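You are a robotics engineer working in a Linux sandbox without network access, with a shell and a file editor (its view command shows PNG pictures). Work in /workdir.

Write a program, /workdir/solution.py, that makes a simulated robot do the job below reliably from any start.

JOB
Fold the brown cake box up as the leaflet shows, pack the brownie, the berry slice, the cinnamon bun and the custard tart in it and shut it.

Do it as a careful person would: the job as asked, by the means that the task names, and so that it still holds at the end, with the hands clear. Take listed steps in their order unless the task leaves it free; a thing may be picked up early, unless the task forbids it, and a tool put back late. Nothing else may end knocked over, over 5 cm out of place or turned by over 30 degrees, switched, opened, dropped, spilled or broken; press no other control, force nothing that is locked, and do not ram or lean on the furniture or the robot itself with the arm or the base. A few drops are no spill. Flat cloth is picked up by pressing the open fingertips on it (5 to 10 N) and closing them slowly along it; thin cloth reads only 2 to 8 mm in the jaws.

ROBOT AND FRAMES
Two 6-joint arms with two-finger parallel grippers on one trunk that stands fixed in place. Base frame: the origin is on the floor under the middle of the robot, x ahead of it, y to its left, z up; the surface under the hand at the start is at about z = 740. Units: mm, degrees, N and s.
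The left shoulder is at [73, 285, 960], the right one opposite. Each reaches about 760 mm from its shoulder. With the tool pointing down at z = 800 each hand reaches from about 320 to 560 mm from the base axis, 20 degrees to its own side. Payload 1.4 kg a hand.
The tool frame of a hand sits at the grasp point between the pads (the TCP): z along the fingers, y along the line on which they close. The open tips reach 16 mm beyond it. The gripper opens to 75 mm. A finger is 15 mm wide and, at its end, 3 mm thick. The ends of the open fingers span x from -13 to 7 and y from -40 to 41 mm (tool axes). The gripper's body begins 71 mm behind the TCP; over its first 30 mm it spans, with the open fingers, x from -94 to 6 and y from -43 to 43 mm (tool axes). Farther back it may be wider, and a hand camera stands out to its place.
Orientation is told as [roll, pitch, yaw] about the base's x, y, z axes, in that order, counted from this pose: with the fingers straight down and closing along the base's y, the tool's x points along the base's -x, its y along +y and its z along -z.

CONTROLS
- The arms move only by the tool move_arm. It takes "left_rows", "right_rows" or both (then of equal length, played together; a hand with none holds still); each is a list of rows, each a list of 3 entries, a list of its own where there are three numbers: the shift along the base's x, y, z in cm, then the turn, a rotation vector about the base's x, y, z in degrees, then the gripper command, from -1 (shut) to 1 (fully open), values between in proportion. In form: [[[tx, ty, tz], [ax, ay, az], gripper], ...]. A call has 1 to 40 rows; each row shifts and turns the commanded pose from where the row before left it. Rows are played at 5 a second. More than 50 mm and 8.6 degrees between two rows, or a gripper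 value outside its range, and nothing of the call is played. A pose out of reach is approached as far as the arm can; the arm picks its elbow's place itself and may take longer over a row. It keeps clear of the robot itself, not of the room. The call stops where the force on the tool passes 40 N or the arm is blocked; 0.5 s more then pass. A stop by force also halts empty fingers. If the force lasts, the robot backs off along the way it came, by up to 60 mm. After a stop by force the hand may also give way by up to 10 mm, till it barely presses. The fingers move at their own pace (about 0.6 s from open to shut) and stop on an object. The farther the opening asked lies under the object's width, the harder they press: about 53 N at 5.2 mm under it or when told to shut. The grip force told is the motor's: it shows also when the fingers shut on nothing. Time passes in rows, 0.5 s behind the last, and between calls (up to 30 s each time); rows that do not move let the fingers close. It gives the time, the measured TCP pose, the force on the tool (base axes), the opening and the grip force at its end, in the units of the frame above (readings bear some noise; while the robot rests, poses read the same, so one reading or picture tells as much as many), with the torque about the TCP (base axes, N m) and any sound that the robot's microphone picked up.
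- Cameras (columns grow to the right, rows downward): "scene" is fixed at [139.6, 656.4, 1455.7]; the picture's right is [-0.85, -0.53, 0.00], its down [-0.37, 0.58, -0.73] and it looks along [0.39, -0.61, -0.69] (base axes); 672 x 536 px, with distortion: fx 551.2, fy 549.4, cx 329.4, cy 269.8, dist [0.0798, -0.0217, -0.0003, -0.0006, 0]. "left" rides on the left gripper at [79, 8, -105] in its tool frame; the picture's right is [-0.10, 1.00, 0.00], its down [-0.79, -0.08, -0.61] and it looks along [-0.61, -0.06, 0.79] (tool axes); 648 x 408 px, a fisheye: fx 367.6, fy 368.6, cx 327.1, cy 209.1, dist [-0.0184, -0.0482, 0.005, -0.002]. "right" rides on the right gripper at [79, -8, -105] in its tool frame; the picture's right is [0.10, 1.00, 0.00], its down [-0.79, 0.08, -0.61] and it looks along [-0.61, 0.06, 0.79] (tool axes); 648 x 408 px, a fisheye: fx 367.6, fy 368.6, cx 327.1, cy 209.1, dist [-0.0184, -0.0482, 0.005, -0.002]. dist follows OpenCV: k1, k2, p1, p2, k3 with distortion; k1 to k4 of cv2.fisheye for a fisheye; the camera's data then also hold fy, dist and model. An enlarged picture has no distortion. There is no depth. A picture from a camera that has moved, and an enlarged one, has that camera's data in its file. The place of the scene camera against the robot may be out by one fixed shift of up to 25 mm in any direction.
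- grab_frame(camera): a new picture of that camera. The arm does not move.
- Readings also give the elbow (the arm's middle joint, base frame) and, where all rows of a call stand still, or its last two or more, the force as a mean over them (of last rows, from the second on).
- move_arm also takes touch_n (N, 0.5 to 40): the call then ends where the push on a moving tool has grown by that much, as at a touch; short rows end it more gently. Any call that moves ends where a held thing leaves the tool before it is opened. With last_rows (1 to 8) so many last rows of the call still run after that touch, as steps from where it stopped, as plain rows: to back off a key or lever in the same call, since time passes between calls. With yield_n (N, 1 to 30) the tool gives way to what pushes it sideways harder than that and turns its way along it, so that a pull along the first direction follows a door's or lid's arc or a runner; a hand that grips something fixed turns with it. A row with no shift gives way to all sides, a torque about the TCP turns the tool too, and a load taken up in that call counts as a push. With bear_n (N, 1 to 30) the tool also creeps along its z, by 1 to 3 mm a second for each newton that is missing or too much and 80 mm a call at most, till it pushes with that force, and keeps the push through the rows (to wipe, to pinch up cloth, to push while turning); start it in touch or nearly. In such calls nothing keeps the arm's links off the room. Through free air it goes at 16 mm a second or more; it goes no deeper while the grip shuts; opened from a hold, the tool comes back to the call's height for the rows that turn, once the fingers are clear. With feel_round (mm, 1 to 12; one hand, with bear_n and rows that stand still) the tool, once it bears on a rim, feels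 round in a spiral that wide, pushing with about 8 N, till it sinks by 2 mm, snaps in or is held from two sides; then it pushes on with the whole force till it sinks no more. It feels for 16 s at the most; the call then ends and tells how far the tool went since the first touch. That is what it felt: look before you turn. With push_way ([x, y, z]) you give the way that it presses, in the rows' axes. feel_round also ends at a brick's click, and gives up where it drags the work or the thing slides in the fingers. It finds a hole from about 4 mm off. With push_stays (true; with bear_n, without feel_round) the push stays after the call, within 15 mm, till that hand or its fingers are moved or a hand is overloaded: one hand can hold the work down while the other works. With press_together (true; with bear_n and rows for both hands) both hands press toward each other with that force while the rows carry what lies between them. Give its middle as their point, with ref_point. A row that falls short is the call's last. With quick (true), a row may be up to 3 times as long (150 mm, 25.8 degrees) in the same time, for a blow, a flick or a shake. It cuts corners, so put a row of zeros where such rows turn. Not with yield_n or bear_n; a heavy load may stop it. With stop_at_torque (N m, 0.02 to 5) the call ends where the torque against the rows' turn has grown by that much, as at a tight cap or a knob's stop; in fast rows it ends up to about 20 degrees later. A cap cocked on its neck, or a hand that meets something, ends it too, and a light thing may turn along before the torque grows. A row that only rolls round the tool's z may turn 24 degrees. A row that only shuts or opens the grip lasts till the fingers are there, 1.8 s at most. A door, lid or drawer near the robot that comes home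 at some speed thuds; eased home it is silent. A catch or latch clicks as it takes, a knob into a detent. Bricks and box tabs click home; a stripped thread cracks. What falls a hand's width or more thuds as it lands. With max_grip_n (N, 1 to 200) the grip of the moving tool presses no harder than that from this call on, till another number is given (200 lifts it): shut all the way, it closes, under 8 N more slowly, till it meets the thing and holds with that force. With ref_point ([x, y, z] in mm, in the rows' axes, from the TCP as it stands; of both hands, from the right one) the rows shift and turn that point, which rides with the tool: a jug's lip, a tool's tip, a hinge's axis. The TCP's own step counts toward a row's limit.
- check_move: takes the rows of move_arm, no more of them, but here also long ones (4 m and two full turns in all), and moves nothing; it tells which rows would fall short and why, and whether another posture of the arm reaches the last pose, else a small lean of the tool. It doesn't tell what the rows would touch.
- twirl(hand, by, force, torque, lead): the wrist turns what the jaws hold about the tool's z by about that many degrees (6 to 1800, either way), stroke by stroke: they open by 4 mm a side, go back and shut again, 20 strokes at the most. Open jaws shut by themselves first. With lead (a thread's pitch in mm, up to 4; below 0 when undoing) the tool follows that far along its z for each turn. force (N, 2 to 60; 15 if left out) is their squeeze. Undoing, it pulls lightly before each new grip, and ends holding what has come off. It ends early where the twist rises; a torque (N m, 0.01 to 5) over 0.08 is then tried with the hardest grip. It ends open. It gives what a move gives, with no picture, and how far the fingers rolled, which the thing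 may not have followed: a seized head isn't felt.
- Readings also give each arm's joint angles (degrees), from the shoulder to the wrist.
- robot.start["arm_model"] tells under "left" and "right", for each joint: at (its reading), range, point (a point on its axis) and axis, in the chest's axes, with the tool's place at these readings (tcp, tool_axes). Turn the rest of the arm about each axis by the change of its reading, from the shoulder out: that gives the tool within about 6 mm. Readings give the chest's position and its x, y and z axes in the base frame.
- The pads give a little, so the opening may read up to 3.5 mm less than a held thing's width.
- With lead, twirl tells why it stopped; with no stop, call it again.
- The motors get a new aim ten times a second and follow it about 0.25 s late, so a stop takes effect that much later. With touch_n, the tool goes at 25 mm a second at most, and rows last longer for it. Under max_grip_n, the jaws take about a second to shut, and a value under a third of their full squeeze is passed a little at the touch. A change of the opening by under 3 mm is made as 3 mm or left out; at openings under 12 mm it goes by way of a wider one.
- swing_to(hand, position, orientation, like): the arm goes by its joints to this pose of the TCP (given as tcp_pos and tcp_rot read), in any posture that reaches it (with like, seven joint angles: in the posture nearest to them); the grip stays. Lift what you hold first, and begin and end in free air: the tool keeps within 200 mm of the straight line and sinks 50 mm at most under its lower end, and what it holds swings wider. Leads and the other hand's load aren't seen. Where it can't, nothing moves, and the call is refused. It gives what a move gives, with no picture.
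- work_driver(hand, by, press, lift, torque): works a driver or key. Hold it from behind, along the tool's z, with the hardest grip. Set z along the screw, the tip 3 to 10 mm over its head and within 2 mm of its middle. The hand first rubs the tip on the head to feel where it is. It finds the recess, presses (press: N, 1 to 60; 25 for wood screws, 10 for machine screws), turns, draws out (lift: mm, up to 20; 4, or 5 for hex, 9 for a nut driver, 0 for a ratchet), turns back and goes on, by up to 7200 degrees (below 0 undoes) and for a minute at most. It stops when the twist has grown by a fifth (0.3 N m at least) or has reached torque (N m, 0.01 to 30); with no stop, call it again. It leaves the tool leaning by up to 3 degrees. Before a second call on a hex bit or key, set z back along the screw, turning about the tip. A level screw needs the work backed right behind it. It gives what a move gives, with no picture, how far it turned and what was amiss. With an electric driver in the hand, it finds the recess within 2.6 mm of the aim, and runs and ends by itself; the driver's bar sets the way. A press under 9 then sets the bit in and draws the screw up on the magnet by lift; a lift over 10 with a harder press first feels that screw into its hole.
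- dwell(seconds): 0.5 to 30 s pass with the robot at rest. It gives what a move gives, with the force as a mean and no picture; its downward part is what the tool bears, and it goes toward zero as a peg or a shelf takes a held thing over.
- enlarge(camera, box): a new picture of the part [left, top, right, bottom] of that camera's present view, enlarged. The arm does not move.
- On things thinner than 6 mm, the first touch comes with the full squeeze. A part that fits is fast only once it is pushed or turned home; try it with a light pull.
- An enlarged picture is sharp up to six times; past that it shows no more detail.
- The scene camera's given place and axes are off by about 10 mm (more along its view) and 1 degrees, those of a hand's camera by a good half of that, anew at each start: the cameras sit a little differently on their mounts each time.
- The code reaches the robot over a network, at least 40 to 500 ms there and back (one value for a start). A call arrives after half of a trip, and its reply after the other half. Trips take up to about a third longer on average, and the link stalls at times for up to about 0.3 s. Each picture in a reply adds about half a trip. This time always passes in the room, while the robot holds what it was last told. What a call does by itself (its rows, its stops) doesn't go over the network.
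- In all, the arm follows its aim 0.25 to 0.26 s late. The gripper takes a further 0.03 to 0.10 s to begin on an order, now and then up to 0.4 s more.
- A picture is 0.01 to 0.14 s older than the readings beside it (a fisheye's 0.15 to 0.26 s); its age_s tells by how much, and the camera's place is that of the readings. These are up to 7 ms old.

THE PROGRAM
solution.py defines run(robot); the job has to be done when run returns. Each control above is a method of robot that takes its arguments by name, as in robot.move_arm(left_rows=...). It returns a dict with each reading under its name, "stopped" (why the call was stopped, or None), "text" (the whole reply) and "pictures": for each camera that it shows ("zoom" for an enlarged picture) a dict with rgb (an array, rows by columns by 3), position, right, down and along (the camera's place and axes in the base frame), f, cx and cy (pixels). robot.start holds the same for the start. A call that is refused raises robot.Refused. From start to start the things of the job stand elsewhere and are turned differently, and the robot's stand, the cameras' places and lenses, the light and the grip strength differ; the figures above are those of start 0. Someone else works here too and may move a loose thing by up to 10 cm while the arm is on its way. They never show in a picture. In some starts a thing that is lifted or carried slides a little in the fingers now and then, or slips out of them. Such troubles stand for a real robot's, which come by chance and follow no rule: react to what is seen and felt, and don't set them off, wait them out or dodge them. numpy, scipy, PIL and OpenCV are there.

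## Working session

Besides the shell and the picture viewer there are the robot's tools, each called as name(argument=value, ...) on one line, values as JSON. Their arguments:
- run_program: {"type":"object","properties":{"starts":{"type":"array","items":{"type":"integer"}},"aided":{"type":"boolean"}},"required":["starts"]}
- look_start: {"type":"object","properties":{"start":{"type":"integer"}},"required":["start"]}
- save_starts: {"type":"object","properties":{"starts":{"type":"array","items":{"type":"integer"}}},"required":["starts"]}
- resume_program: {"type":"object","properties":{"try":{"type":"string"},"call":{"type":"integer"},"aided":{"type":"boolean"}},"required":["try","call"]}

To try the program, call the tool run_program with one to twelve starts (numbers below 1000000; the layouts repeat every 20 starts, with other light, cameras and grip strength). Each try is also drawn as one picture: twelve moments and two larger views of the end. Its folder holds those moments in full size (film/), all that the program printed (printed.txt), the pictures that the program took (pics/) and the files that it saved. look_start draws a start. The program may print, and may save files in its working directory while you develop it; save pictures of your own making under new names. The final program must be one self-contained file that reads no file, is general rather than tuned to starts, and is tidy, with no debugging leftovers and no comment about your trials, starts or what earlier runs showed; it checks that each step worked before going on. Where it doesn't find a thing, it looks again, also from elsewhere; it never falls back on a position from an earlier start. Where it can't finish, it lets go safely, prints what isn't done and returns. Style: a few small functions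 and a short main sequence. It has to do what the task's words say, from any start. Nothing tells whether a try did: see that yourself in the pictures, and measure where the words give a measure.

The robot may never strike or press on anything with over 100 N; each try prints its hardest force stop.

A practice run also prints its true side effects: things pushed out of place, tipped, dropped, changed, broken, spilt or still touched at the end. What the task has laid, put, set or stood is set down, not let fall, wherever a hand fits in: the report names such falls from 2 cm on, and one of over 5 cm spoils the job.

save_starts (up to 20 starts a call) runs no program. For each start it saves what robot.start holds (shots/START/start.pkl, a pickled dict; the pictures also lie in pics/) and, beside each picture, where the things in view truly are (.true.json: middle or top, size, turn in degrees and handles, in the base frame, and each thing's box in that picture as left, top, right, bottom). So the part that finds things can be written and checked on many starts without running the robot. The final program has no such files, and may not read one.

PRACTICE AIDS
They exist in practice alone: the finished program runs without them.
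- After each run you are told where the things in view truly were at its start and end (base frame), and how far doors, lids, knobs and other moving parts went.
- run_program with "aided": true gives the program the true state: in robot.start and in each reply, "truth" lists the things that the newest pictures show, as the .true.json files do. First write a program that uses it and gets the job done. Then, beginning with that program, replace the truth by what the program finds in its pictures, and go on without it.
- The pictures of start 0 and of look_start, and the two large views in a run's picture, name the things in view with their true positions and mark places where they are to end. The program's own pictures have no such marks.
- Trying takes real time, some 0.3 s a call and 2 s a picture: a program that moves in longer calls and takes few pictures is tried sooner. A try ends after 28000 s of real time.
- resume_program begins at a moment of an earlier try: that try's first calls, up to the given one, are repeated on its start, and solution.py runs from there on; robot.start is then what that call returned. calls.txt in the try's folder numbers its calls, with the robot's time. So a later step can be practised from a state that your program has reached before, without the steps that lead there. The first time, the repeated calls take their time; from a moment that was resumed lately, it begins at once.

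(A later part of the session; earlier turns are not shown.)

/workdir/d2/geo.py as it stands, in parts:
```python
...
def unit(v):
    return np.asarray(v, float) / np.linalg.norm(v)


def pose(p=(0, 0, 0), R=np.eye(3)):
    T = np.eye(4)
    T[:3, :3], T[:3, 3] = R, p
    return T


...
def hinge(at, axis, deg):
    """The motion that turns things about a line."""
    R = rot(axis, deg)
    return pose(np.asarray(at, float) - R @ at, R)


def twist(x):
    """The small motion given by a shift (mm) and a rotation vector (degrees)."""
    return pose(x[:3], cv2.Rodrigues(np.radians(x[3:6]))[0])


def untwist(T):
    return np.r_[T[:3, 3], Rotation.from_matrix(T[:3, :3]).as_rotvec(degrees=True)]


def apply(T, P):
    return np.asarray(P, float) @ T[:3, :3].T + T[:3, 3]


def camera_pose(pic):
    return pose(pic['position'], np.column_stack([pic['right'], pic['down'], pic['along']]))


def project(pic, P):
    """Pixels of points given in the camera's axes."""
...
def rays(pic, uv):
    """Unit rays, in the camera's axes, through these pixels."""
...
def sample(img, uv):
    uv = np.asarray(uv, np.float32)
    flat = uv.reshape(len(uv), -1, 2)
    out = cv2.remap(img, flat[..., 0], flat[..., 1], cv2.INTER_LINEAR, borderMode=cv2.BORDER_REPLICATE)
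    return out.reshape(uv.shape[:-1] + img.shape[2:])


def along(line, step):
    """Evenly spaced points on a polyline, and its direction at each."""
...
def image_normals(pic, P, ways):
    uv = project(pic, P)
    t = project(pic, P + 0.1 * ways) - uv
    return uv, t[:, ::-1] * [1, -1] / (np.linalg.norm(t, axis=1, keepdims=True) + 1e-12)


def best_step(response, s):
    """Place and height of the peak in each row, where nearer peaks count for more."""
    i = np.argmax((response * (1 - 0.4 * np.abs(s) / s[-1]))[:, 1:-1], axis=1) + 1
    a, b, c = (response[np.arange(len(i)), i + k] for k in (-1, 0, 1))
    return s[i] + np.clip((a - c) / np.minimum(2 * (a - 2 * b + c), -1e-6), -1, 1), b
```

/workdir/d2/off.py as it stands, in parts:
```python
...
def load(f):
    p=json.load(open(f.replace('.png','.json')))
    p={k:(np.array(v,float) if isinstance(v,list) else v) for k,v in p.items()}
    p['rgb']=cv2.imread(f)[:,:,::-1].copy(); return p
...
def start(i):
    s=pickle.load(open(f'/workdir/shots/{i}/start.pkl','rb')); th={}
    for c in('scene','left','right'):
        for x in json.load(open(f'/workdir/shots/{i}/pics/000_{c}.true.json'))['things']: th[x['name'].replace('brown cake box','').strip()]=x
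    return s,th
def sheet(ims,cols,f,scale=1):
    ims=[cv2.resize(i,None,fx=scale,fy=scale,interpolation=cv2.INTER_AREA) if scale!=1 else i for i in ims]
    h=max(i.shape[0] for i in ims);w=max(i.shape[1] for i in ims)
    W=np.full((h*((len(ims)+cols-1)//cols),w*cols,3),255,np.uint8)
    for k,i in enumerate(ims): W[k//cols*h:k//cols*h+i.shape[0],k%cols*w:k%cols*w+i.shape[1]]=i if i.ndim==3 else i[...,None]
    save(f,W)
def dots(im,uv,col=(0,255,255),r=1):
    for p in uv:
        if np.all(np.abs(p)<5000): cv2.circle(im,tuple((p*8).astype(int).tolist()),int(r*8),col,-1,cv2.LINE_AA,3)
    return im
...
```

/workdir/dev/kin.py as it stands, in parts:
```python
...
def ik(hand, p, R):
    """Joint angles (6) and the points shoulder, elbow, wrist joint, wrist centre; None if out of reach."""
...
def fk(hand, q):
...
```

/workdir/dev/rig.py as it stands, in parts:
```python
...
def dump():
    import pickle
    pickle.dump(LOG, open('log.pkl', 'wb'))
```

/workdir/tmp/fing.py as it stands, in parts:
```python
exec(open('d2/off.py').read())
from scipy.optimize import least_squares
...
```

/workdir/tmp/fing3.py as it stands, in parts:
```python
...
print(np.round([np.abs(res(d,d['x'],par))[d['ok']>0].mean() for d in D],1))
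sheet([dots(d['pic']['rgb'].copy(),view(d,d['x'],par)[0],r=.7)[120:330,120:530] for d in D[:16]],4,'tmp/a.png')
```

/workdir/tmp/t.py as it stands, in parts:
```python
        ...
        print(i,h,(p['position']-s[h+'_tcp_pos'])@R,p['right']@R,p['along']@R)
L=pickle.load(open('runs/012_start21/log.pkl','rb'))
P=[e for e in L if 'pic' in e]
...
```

```bash
cd /workdir; cat > d2/blank.py <<'E'


# ---------------------------------------------------------------- the box
# The box's frame lies on the table under the middle of its floor: x toward the right side, y toward the lid.

CARD = 3.0


def blank_panels():
    """name: (parent, a point of the crease, the crease's axis, outline) on the flat blank."""
    def both(*half):
        return list(half) + [(-u, v) for u, v in half[::-1]]

    panels = {'floor': (None, None, None, both((86.5, -91.5), (86.5, 91.5))),
              'front': ('floor', (0, -91.5), -X, both((87.9, -142.5), (87.9, -91.5))),
              'rim': ('front', (0, -142.5), -X, both((83.7, -149.5), (83.7, -142.5))),
              'inner': ('rim', (0, -149.5), -X, both((80.9, -197.1), (83.5, -149.5))),
              'back': ('floor', (0, 91.5), X, both((86.6, 91.5), (86.6, 142.8))),
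              'lid': ('back', (0, 142.8), X, both((82.8, 142.8), (82.8, 315.8))),
              'tuck': ('lid', (0, 315.8), X, both((77.3, 315.8), (65.9, 358.5)))}
    ear = [(90, 88.3), (135.8, 88.3), (135.8, 127.3), (125.4, 147), (90, 147)]
    wing = [(82.3, 148.9), (91.7, 151), (100.7, 156.6), (108.6, 166.7), (125.5, 196.6), (125.5, 292.4), (82.3, 309.1)]
    for s in (-1, 1):
        def mirror(outline, t=1):
            return [(s * u, t * v) for u, v in outline][::s * t]

        side = mirror([(86.5, -88.3), (137.7, -88.3), (137.7, 88.3), (86.5, 88.3)])
        panels['side', s] = ('floor', (s * 86.5, 0), -s * Y, side)
        panels['ear', s, -1] = (('side', s), (0, -88.3), -X, mirror(ear, -1))
        panels['ear', s, 1] = (('side', s), (0, 88.3), X, mirror(ear))
        panels['wing', s] = ('lid', (s * 82.3, 0), -s * Y, mirror(wing))
        panels['tab', s] = ('inner', (0, -197.1), -X, mirror([(32.1, -199.9), (63.3, -199.9), (64.8, -197.1), (30.2, -197.1)]))
    return panels


PANELS = blank_panels()


def folded(angles):
    """For each panel the motion that takes it from the flat blank to its place at these crease angles."""
    places = {}
    for name, (parent, at, axis, _) in PANELS.items():
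        places[name] = places[parent] @ hinge([*at, CARD / 2], axis, angles.get(name, 0)) if parent else np.eye(4)
    return places


def panel_shape(outline):
    """A panel's bounding planes, and points and directions along its edges."""
    o = np.array(outline + outline[:1], float)
    out = np.array([unit([b[1] - a[1], a[0] - b[0], 0]) for a, b in zip(o, o[1:])])
    planes = np.vstack([np.c_[out, -(out[:, :2] * o[:-1]).sum(1)], [[0, 0, 1, -CARD]], [[0, 0, -1, 0]] * (9 - len(o))])
    edges = [along(np.c_[o, np.full(len(o), z)], 7) for z in (0, CARD)]
    return planes, np.vstack([e[0] for e in edges]), np.vstack([e[1] for e in edges])


SHAPES = {name: panel_shape(panel[3]) for name, panel in PANELS.items()}
EDGE_OWNER = np.concatenate([[i] * len(shape[1]) for i, shape in enumerate(SHAPES.values())])
EDGE_POINTS, EDGE_WAYS = (np.vstack([shape[k] for shape in SHAPES.values()]) for k in (1, 2))


def cast(places, directions):
    """Distance to the first card that each ray from the origin meets, and that card's normal."""
    planes = np.array([SHAPES[name][0] @ inv(T) for name, T in places.items()], np.float32)
    slope = np.einsum('nk,pfk->npf', directions.astype(np.float32), planes[..., :3])
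    t = -planes[..., 3] / np.where(np.abs(slope) < 1e-9, 1e-9, slope)
    entries = np.where(slope < 0, t, -np.inf)
    near = entries.max(2)
    near[(near > np.where(slope < 0, np.inf, t).min(2)) | (near < 0)] = np.inf
    n, first = np.arange(len(near)), near.argmin(1)
    return near[n, first], planes[first, entries[n, first].argmax(1), :3]


def edge_points(places, which=slice(None)):
    T = np.array(list(places.values()))[EDGE_OWNER[which]]
    return np.einsum('nij,nj->ni', T[:, :3, :3], EDGE_POINTS[which]) + T[:, :3, 3], np.einsum('nij,nj->ni', T[:, :3, :3], EDGE_WAYS[which])


def visible_edges(pic, places):
    """The edge points that show in a picture: index, pixel, normal, and whether they lie on the box's outline."""
    P, ways = edge_points(places)
    uv, n = image_normals(pic, P, ways)
    rows, cols = pic['rgb'].shape[:2]
    i = np.flatnonzero((uv > 3).all(1) & (uv < [cols - 4, rows - 4]).all(1) & (P[:, 2] > 0.35 * np.linalg.norm(P, axis=1)))
    i = i[pic['clear'][uv[i, 1].astype(int), uv[i, 0].astype(int)]]
    far = np.linalg.norm(P[i], axis=1)
    i = i[cast(places, P[i] / far[:, None])[0] > far - 0.7]
    if not len(i):
        return i, uv[i], n[i], i > 0
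    (da, na), (db, nb) = (cast(places, rays(pic, uv[i] + s * n[i])) for s in (0.7, -0.7))
    wide = [np.isinf(cast(places, rays(pic, uv[i] + s * n[i]))[0]) for s in (4, -4)]
    outline = (np.isinf(da) & wide[0] & np.isfinite(db)) | (np.isinf(db) & wide[1] & np.isfinite(da))
    n[i[np.isinf(db)]] *= -1
    inside = np.isfinite(da + db) & ~wide[0] & ~wide[1] & (np.abs(np.minimum(da, 1e6) - np.minimum(db, 1e6)) > 8)
    keep = outline | inside
    return i[keep], uv[i[keep]], n[i[keep]], outline[keep]
E
cat > d2/eye.py <<'E'


# ---------------------------------------------------------------- seeing

FINGER = [np.array([[6, 22.3, -46], [6.3, 17.8, -36], [5.3, 7.75, -9], [6.4, 2.8, 14]]), np.array([[6.5, 2, 15.3], [6.5, 0.8, 15.3]]),
          np.array([[4.5, 0, 16], [-5, 0, 16], [-18, 0.1, 2], [-37.3, 1.3, -20]])]


def prepare(pic):
    """Adds a picture's brightness and its brownness."""
    rgb = cv2.GaussianBlur(pic['rgb'].astype(np.float32), (0, 0), 0.8)
    pic['grey'], pic['brown'] = rgb.mean(2), rgb[..., 0] - rgb[..., 2]
    pic['clear'] = np.ones(rgb.shape[:2], bool)
    return pic


def finger_outline(width):
    parts = [along(line, step) for line, step in zip(FINGER, (3, 0.3, 2.5))]
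    P, ways = np.vstack([p[0] for p in parts]) + [0, width / 2, 0], np.vstack([p[1] for p in parts])
    return np.vstack([P, P * [1, -1, 1]]), np.vstack([-ways, ways * [1, -1, 1]])


def solve(residuals, x, information, rounds=2, soft=1.0):
    """Robust Gauss-Newton steps on residuals(x), with x expected near zero; gives x and its information."""
    for _ in range(rounds):
        r = residuals(x)
        J = np.column_stack([(residuals(x + d) - r) * 100 for d in np.eye(len(x)) / 100])
        step = np.zeros(len(x))
        for _ in range(6):
            w = 1 / (1 + ((r + J @ step) / soft)**2)
            H = J.T * w @ J * GRAIN / soft**2 + information
            step = -np.linalg.solve(H, J.T @ (w * r) * GRAIN / soft**2 + information @ x)
        x = x + step
    return x, H


GRAIN = 0.3


def camera_in_hand(pic, mount, width):
    """Where the camera truly sits in the tool's frame, from the fingers' outline; and the share of it that was found."""
    P, ways = finger_outline(width)

    def seen(x):
        T = inv(mount @ twist(x))
        return image_normals(pic, apply(T, P), ways @ T[:3, :3].T)

    n = seen(np.zeros(6))[1]
    shifts = np.stack(np.meshgrid(*[np.arange(-21, 22, 1.5)] * 3), -1).reshape(-1, 3)
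    uv, light = project(pic, apply(inv(mount), P[::2]) - shifts[:, None]), np.log(cv2.GaussianBlur(pic['grey'], (0, 0), 1.5) + 10)
    contrast = np.clip(sample(light, uv + 3 * n[::2]) - sample(light, uv - 3 * n[::2]), -0.5, 0.5).sum(1)
    x = np.r_[shifts[contrast.argmax()], 0, 0, 0]
    for reach in (6, 4, 3):
        (uv, n), s = seen(x), np.arange(-reach - 1, reach + 2.0)
        profile = sample(pic['grey'], uv[:, None] + s[:, None] * n[:, None])
        offset, height = best_step(profile[:, 2:] - profile[:, :-2], s[1:-1])
        goal, good = uv + offset[:, None] * n, height > 8
        x, _ = solve(lambda x: ((seen(x)[0] - goal) * n).sum(1)[good], x, np.diag(1 / np.array([8, 8, 8, 0.4, 0.4, 0.4])**2), soft=reach / 10)
    return mount @ twist(x), np.mean(good & (np.abs(((seen(x)[0] - goal) * n).sum(1)) < 0.7))


def hide_gripper(pic, mount, width):
    """Marks the part of a hand camera's picture that its own gripper covers."""
    covered = np.zeros(pic['grey'].shape, np.uint8)
    finger = np.vstack([FINGER[0], FINGER[2], [[-80, 0, -68], [7, 0, -72], [7, 25, -72], [7, 25, -58]]]) + [0, width / 2, 0]
    palm = np.array([[x, y, z] for x, z in ((9, -66), (9, -100), (-90, -70)) for y in np.linspace(-45, 45, 7)])
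    for part in (finger, finger * [1, -1, 1], palm):
        cv2.fillConvexPoly(covered, cv2.convexHull(project(pic, apply(inv(mount), part)).astype(np.int32)), 1)
    pic['clear'] = cv2.dilate(covered, np.ones((7, 7), np.uint8)) == 0


def find_edges(pic, places, reach):
    """Looks across each of the box's expected edges for the real one: index, pixel found, normal; and how many were sought."""
    i, uv, n, outline = visible_edges(pic, places)
    if reach > 12:
        i, uv, n, outline = i[outline], uv[outline], n[outline], outline[outline]
    if not len(i):
        return i, uv, n, 0
    s = np.arange(-reach - 3, reach + 4.0)
    at = uv[:, None] + s[:, None] * n[:, None]
    grey, brown = (sum(sample(pic[k], at + d * n[:, None, ::-1] * [1, -1]) for d in (-1.5, 0, 1.5)) / 3 for k in ('grey', 'brown'))
    tint, before, after = brown / (grey + 10), slice(0, -6), slice(6, None)
    drop = (brown[:, 2:-4] - brown[:, 4:-2]) * (tint[:, before] > 0.25) * (tint[:, after] < 0.25) * (grey[:, after] > 0.5 * grey[:, before])
    change = np.abs(grey[:, 2:-4] - grey[:, 4:-2]) * (tint[:, before] > 0.25) * (tint[:, after] > 0.25)
    offset, height = best_step(np.where(outline[:, None], drop, change), s[3:-3])
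    goal = uv + offset[:, None] * n
    good = (height > 5) & (sample(pic['clear'].astype(np.float32), goal)[:] > 0.9)
    return i[good], goal[good], n[good], len(i)
E
cat > tmp/t1.py <<'E'
import os; os.environ['MODS']='geo blank eye'
exec(open('d2/off.py').read())
L=[l for l in pickle.load(open('runs/012_start21/log.pkl','rb')) if 'pic' in l]
MOUNT={'left':twist([79.54,8.15,-105.89,-28.46,-31.38,91.77]),'right':twist([79.59,-7.44,-104.47,-30.57,-27.75,81.1])}
cal={};out=[];ims=[]
for l in L:
    h=l['cam'];pic=prepare(l['pic']);w=l['r'][h+'_width']
    if w>70:
        M,q=camera_in_hand(pic,MOUNT[h],w); print(h,untwist(inv(MOUNT[h])@M),round(q,2)); cal.setdefault(h,[]).append((q,M))
cal={h:max(v,key=lambda a:a[0])[1] for h,v in cal.items()}
for l in L:
    h=l['cam'];pic=l['pic'];w=l['r'][h+'_width']; t0=time.time()
    hide_gripper(pic,cal[h],w)
    T=[t for t in l['truth'] if t['name']=='brown cake box']
    box=pose([342,42,740],rot(Z,4)) if not T else pose([*T[0]['centre'][:2],740],rot(Z,T[0]['yaw']))
    tool=camera_pose(pic)@inv(MOUNT[h]); x=np.zeros(6); F=folded({})
    pl=lambda x:(lambda C:{k:C@v for k,v in F.items()})(inv(tool@twist(x)@cal[h])@box)
    for reach in (50,30,12,6,3):
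        i,goal,n,N=find_edges(pic,pl(x),reach)
        res=lambda x:((project(pic,edge_points(pl(x),i)[0])-goal)*n).sum(1)
        x,H=solve(res,x,np.diag(1/np.array([15,15,15,5,5,5.])**2),soft=reach/6)
    r=res(x); print(h,x,N,len(i),(np.abs(r)<1).sum(),'%.2f'%np.median(np.abs(r)),np.sqrt(np.diag(inv(H))),'%.1fs'%(time.time()-t0))
    out.append(dict(h=h,tool=tool,x=x,H=H,r=l['r'],box=box,i=i,res=r))
    im=pic['rgb'].copy(); im[~pic['clear']]//=2; ims.append(dots(dots(im,visible_edges(pic,pl(x))[1],(255,0,0)),goal[np.abs(r)<1]))
pickle.dump(out,open('tmp/t1.pkl','wb'))
sheet(ims[::3][:9],3,'tmp/a.png')
E
python3 tmp/t1.py
```

```text
left [-2.8   3.19 -0.09 -0.4  -0.09  0.41] 0.9
left [-3.04  3.39 -0.05 -0.33 -0.01  0.43] 1.0
left [-2.93  3.32 -0.15 -0.34 -0.05  0.43] 0.85
left [-3.05  3.31 -0.06 -0.36 -0.    0.45] 0.98
left [-3.01  3.36 -0.06 -0.34 -0.01  0.46] 0.99
left [-3.1   3.34 -0.09 -0.35  0.02  0.45] 1.0
left [-3.09  3.24  0.01 -0.4   0.02  0.45] 1.0
left [-3.05  3.26  0.02 -0.39  0.    0.45] 1.0
left [-3.05  3.36  0.03 -0.34  0.01  0.47] 1.0
left [-2.89  3.33 -0.06 -0.37 -0.06  0.48] 1.0
left [-2.86  3.24 -0.02 -0.39 -0.07  0.49] 0.98
left [-2.97  3.29 -0.07 -0.39 -0.03  0.47] 1.0
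right [ 7.59  2.26 -3.3  -0.34  0.4   0.09] 0.98
right [ 7.76  2.34 -3.31 -0.3   0.33  0.08] 0.9
right [ 8.12  2.29 -3.22 -0.32  0.19  0.07] 0.95
right [ 8.2   2.88 -3.37 -0.1   0.17  0.03] 0.84
right [ 7.6   2.4  -3.37 -0.28  0.39  0.06] 0.98
right [ 7.92  2.5  -3.33 -0.23  0.27  0.05] 0.74
right [ 7.87  2.39 -3.28 -0.28  0.29  0.07] 0.98
right [ 7.74  2.44 -3.28 -0.26  0.34  0.06] 1.0
right [ 7.93  2.42 -3.35 -0.28  0.27  0.08] 0.84
right [ 7.97  2.42 -3.34 -0.28  0.25  0.08] 0.98
right [ 8.08  2.35 -3.26 -0.3   0.21  0.07] 0.93
right [ 7.87  2.38 -3.32 -0.28  0.29  0.07] 0.87
left [ 5.36 -0.46 -1.36  0.15  3.01  2.18] 58 48 48 0.06 [1.85 0.95 1.29 0.34 0.65 0.28] 0.1s
left [-2.6   5.93  1.31 -3.27 -0.65  1.45] 151 131 127 0.18 [0.29 0.4  0.33 0.07 0.12 0.07] 0.1s
left [ 8.41  5.07  1.06 -1.7   2.79  1.68] 82 77 74 0.14 [0.64 0.99 0.25 0.32 0.18 0.18] 0.0s
left [-2.11  4.64  4.69 -2.99 -2.08  1.24] 155 148 137 0.24 [0.44 0.62 0.31 0.11 0.12 0.08] 0.1s
left [-0.59  3.34  0.9  -2.83  0.05  1.34] 134 134 131 0.15 [0.64 0.7  0.25 0.13 0.21 0.07] 0.1s
left [ 2.71  6.58  1.05 -3.11  1.69  0.77] 102 99 92 0.13 [0.63 0.8  0.64 0.16 0.16 0.13] 0.1s
left [-2.48  4.25  1.93 -1.74 -2.47  1.56] 137 128 122 0.19 [0.38 0.68 0.29 0.12 0.12 0.06] 0.1s
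left [ 0.7   7.3   3.66 -2.96 -0.66  1.27] 65 64 64 0.10 [1.46 1.79 1.28 0.6  0.53 0.3 ] 0.0s
left [-1.73  1.32  1.14 -2.38 -1.44  1.19] 86 85 79 0.09 [0.99 0.46 0.41 0.19 0.4  0.08] 0.0s
left [-2.1   3.84  0.19 -2.84 -0.05  0.92] 89 88 83 0.14 [0.63 0.58 0.39 0.12 0.33 0.09] 0.1s
left [-4.34  7.05  4.05 -2.4  -2.01  1.27] 59 59 58 0.10 [1.61 0.65 2.1  0.3  1.15 0.2 ] 0.0s
left [-3.95  5.14  2.23 -3.24 -1.08  0.93] 174 167 161 0.19 [0.35 0.63 0.31 0.09 0.13 0.09] 0.1s
left [-6.08  4.18  3.66 -1.78 -3.02  1.29] 184 181 167 0.11 [0.24 0.38 0.23 0.06 0.09 0.05] 0.1s
left [ 5.02  3.11 -0.86 -1.41  2.71  0.86] 106 100 96 0.08 [0.73 0.74 0.43 0.18 0.12 0.08] 0.1s
left [-6.73  0.35  2.35 -1.64 -2.84  0.92] 146 126 117 0.19 [0.34 0.64 0.27 0.1  0.11 0.08] 0.1s
left [ 2.2   3.68 -1.02 -2.47  2.32  1.33] 93 82 78 0.16 [0.51 1.05 0.31 0.26 0.2  0.13] 0.1s
right [-6.21  3.03 -4.57  2.04 -0.59 -0.26] 108 103 101 0.11 [0.86 0.92 0.24 0.27 0.12 0.07] 0.1s
right [ 3.88  5.35  2.1  -0.72 -3.17 -0.45] 115 112 103 0.21 [0.3  0.57 0.41 0.12 0.13 0.07] 0.1s
right [-4.62  1.54  1.19  2.12  0.78 -1.17] 145 130 121 0.15 [0.53 0.65 0.48 0.16 0.08 0.07] 0.1s
right [ 1.95  4.83 -1.83  0.01 -2.4   0.03] 95 91 87 0.12 [0.55 1.55 0.44 0.41 0.28 0.2 ] 0.1s
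right [ 1.83  2.48  2.61  0.76 -2.73 -0.67] 115 113 110 0.13 [0.79 1.07 0.6  0.24 0.35 0.17] 0.1s
right [-1.46  7.64 -1.66  1.45 -2.05 -0.48] 180 179 169 0.11 [0.38 0.57 0.28 0.09 0.11 0.05] 0.1s
right [ 3.56  2.87 -0.09  0.06 -2.67 -0.72] 80 79 79 0.09 [0.58 0.67 0.5  0.3  0.22 0.18] 0.0s
right [-6.01 -0.54  1.64  2.04  0.85 -0.74] 137 113 106 0.15 [0.34 0.58 0.28 0.16 0.1  0.07] 0.1s
right [-1.08  3.05  0.85  1.89 -1.21 -0.8 ] 144 143 131 0.18 [0.35 0.39 0.36 0.08 0.08 0.07] 0.1s
right [-7.53  4.37 -1.15  2.59 -0.57 -0.4 ] 92 79 77 0.12 [0.7  1.06 0.49 0.27 0.19 0.11] 0.1s
right [ 7.31  3.92 -3.01 -1.97 -2.01 -0.28] 84 84 83 0.08 [0.54 0.97 0.55 0.34 0.11 0.18] 0.0s
right [ 4.49  5.59  2.01 -1.01 -2.38 -0.08] 112 109 107 0.19 [0.48 1.39 0.28 0.29 0.17 0.12] 0.1s
right [ 7.93  1.77 -1.73 -2.24 -1.63 -0.56] 87 86 84 0.11 [0.44 1.17 0.33 0.36 0.11 0.2 ] 0.1s
right [ 4.75  1.3  -0.35 -1.92 -2.5  -0.55] 130 128 121 0.15 [0.54 1.36 1.03 0.28 0.14 0.16] 0.1s
right [ 0.23  4.96 -2.16  0.64 -2.31 -0.64] 102 99 97 0.12 [0.64 0.88 0.86 0.26 0.22 0.16] 0.1s
right [-4.24  8.29 -1.92  1.79 -2.01 -0.  ] 141 129 117 0.14 [0.36 0.63 0.24 0.13 0.13 0.1 ] 0.1s
```

View /workdir/tmp/a.png

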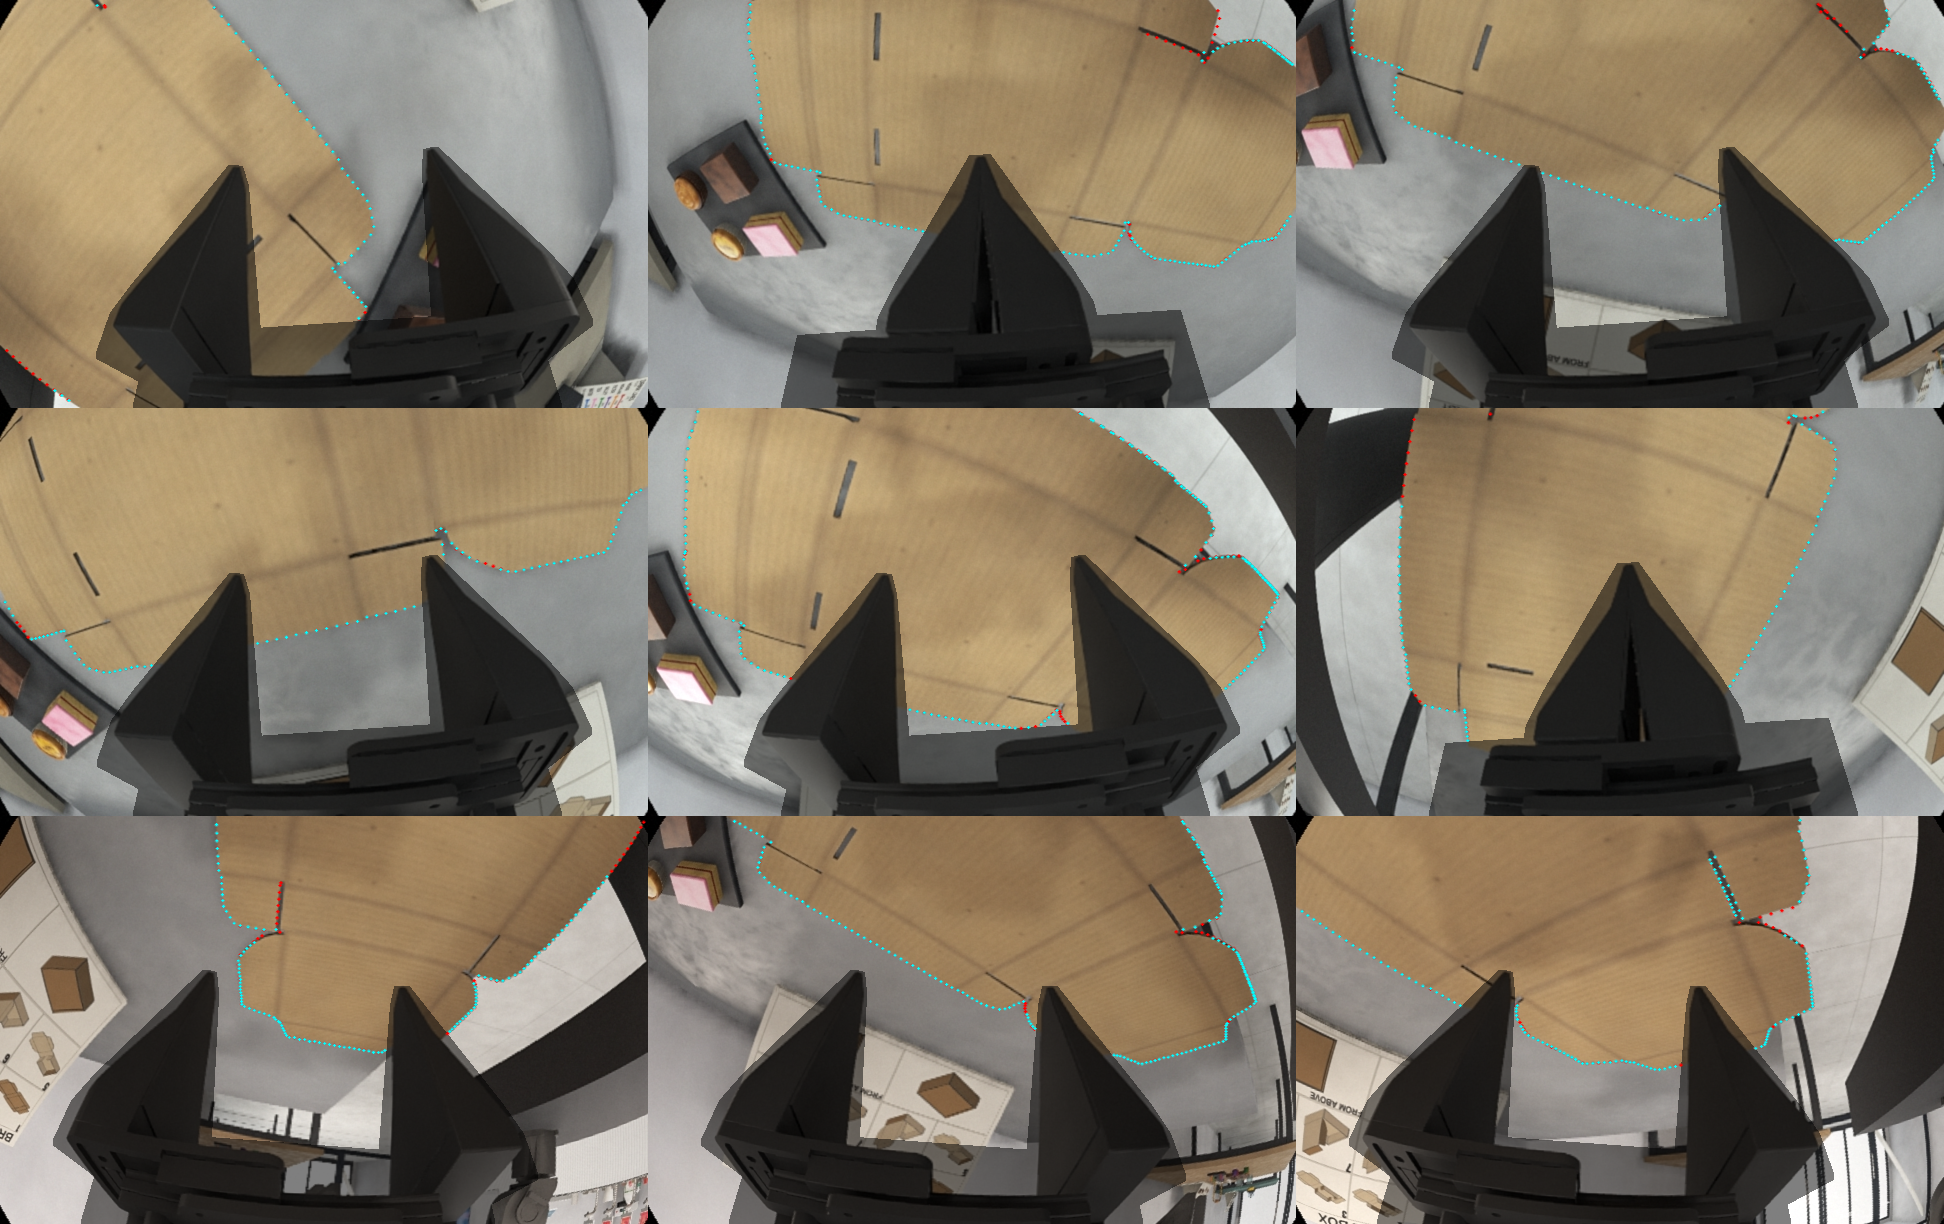

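```bash
cd /workdir; python3 - <<'E'
s=open('tmp/t2.py').read()
s=s.replace("o['q']=ik(h,o['tool']); o['dq']=ik(h,o['tool']@twist(o['x']))-o['q']","o['q']=np.delete(o['r'][h+'_joint angles'],2)")
s=s.replace("inv(o['tool'])@fk(h,o['q']+.01*e)","inv(fk(h,o['q']))@fk(h,o['q']+.01*e)")
s=s.replace("        print(h[0],np.round(o['q'])","        #print(h[0],np.round(o['q'])")
s+='''    fit(lambda o,p:o['J']@p[:6]+np.r_[p[6:]@o['tool'][:3,:3],0,0,0],9,'+shift')
    fit(lambda o,p:o['J']@(p[:6]+np.r_[0,p[9:]]*o['g'])+np.r_[p[6:9]@o['tool'][:3,:3],0,0,0],14,'+shift+grav')
    fit(lambda o,p:o['J']@(p[:6]+p[9:]*(o['q']-[40,30,95,45,90,0])/100)+np.r_[p[6:9]@o['tool'][:3,:3],0,0,0],15,'+shift+scale')
    fit(lambda o,p:o['J']@(p[:6])+np.r_[p[6:9]@o['tool'][:3,:3]+p[9:],0,0,0],12,'+shift+toolshift')
'''
open('tmp/t2.py','w').write(s)
E
python3 tmp/t2.py
```

```text
[ 51.22  41.09  90.93  26.65 115.52 -66.99] [51.2, 41.1, 0.0, 90.9, 26.7, 115.5, -67.0] [-0.  0. -0.  0. -0.  0.]
offsets [ 0.5   0.92 -1.08  1.52  2.9  -0.72] chi 2.13 [1.85 1.55 1.3  0.23 0.27 0.31]
+gravity [ 0.45  1.96 -1.09  1.44  2.83 -0.8  -0.27 -0.04  1.59 -0.77  0.  ] chi 1.62 [1.25 1.41 1.04 0.23 0.23 0.27]
+scale [ 0.47  0.95 -1.21  1.68  2.86 -0.78 -1.37 -1.49 -0.16 -2.64 -0.18  0.2 ] chi 1.44 [1.13 1.09 0.98 0.2  0.27 0.27]
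+tool [ 0.45  0.95 -0.83  1.21  3.04 -0.11  0.01 -0.73 -1.44  0.11  0.1   0.67] chi 1.95 [1.71 1.54 1.3  0.24 0.25 0.3 ]
+base [ -8.92   0.62   0.7    0.41   1.9   -0.44 -22.67  17.6   -1.11   0.61  -1.04  -9.56] chi 1.35 [1.27 1.14 0.68 0.21 0.25 0.18]
+shift [ 0.75 -0.06  0.87  0.65  2.86 -0.47  6.08 -2.35  1.7 ] chi 1.85 [1.45 1.59 1.05 0.22 0.28 0.32]
+shift+grav [ 0.49 -0.59  1.87  0.59  2.86 -0.75  5.93 -4.76  0.39  0.03 -0.3   1.69  0.5   0.  ] chi 1.39 [1.09 1.12 0.87 0.29 0.2  0.28]
+shift+scale [ 0.53 -0.58 -0.39  2.45  2.87 -0.77  4.08 -2.94 -6.31 -0.5   0.22  0.06 -2.7  -0.43  0.17] chi 1.38 [1.05 1.13 0.92 0.25 0.23 0.27]
+shift+toolshift [ 0.6  -0.72  1.66  0.48  2.85 -0.63  8.3  -4.43 -4.89  0.2  -0.92 -5.99] chi 1.52 [1.25 1.22 0.92 0.22 0.28 0.31]
offsets [ 1.36 -0.74  1.33 -2.05  1.99  0.69] chi 2.06 [1.72 1.65 1.16 0.33 0.37 0.2 ]
+gravity [ 1.37 -2.06  2.16 -2.11  2.08  0.69  0.29 -0.31  0.55  2.32  0.  ] chi 1.67 [1.61 1.38 0.99 0.28 0.32 0.2 ]
+scale [ 1.37 -0.82  1.33 -1.94  1.99  0.71 -0.    0.7  -0.35 -0.81 -2.13  0.19] chi 1.66 [1.58 1.42 1.   0.3  0.32 0.21]
+tool [ 1.29  0.2   0.72 -2.16  1.9   0.32  1.1  -0.08 -4.81  0.07 -0.2   0.38] chi 1.69 [1.39 1.88 0.99 0.41 0.39 0.19]
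+base [ 6.94 -0.33  0.54 -2.23  1.55 -0.15 29.29 -0.43 -1.06 -0.63 -0.1  -6.58] chi 1.37 [1.28 1.16 0.98 0.24 0.23 0.18]
+shift [ 0.46  0.2   0.27 -2.06  1.96 -0.13 -8.33  2.59  2.27] chi 1.54 [1.39 1.32 1.07 0.25 0.27 0.18]
+shift+grav [ 0.31 -1.56 -0.17 -1.42  2.   -0.31 -8.51  4.09 -2.5   0.27  0.1   0.66  1.4   0.  ] chi 1.20 [1.24 1.16 1.   0.18 0.18 0.18]
+shift+scale [ 0.46 -0.87  0.13 -0.92  2.03 -0.17 -7.    3.95 -4.54 -0.02  0.58 -0.65 -1.48 -1.51  0.1 ] chi 1.27 [1.26 1.22 0.94 0.22 0.2  0.18]
+shift+toolshift [ 0.32  0.35 -0.2  -1.71  1.98 -0.24 -8.48  3.14 -2.73  0.45  0.54 -4.58] chi 1.25 [1.21 1.28 1.03 0.25 0.25 0.17]
```

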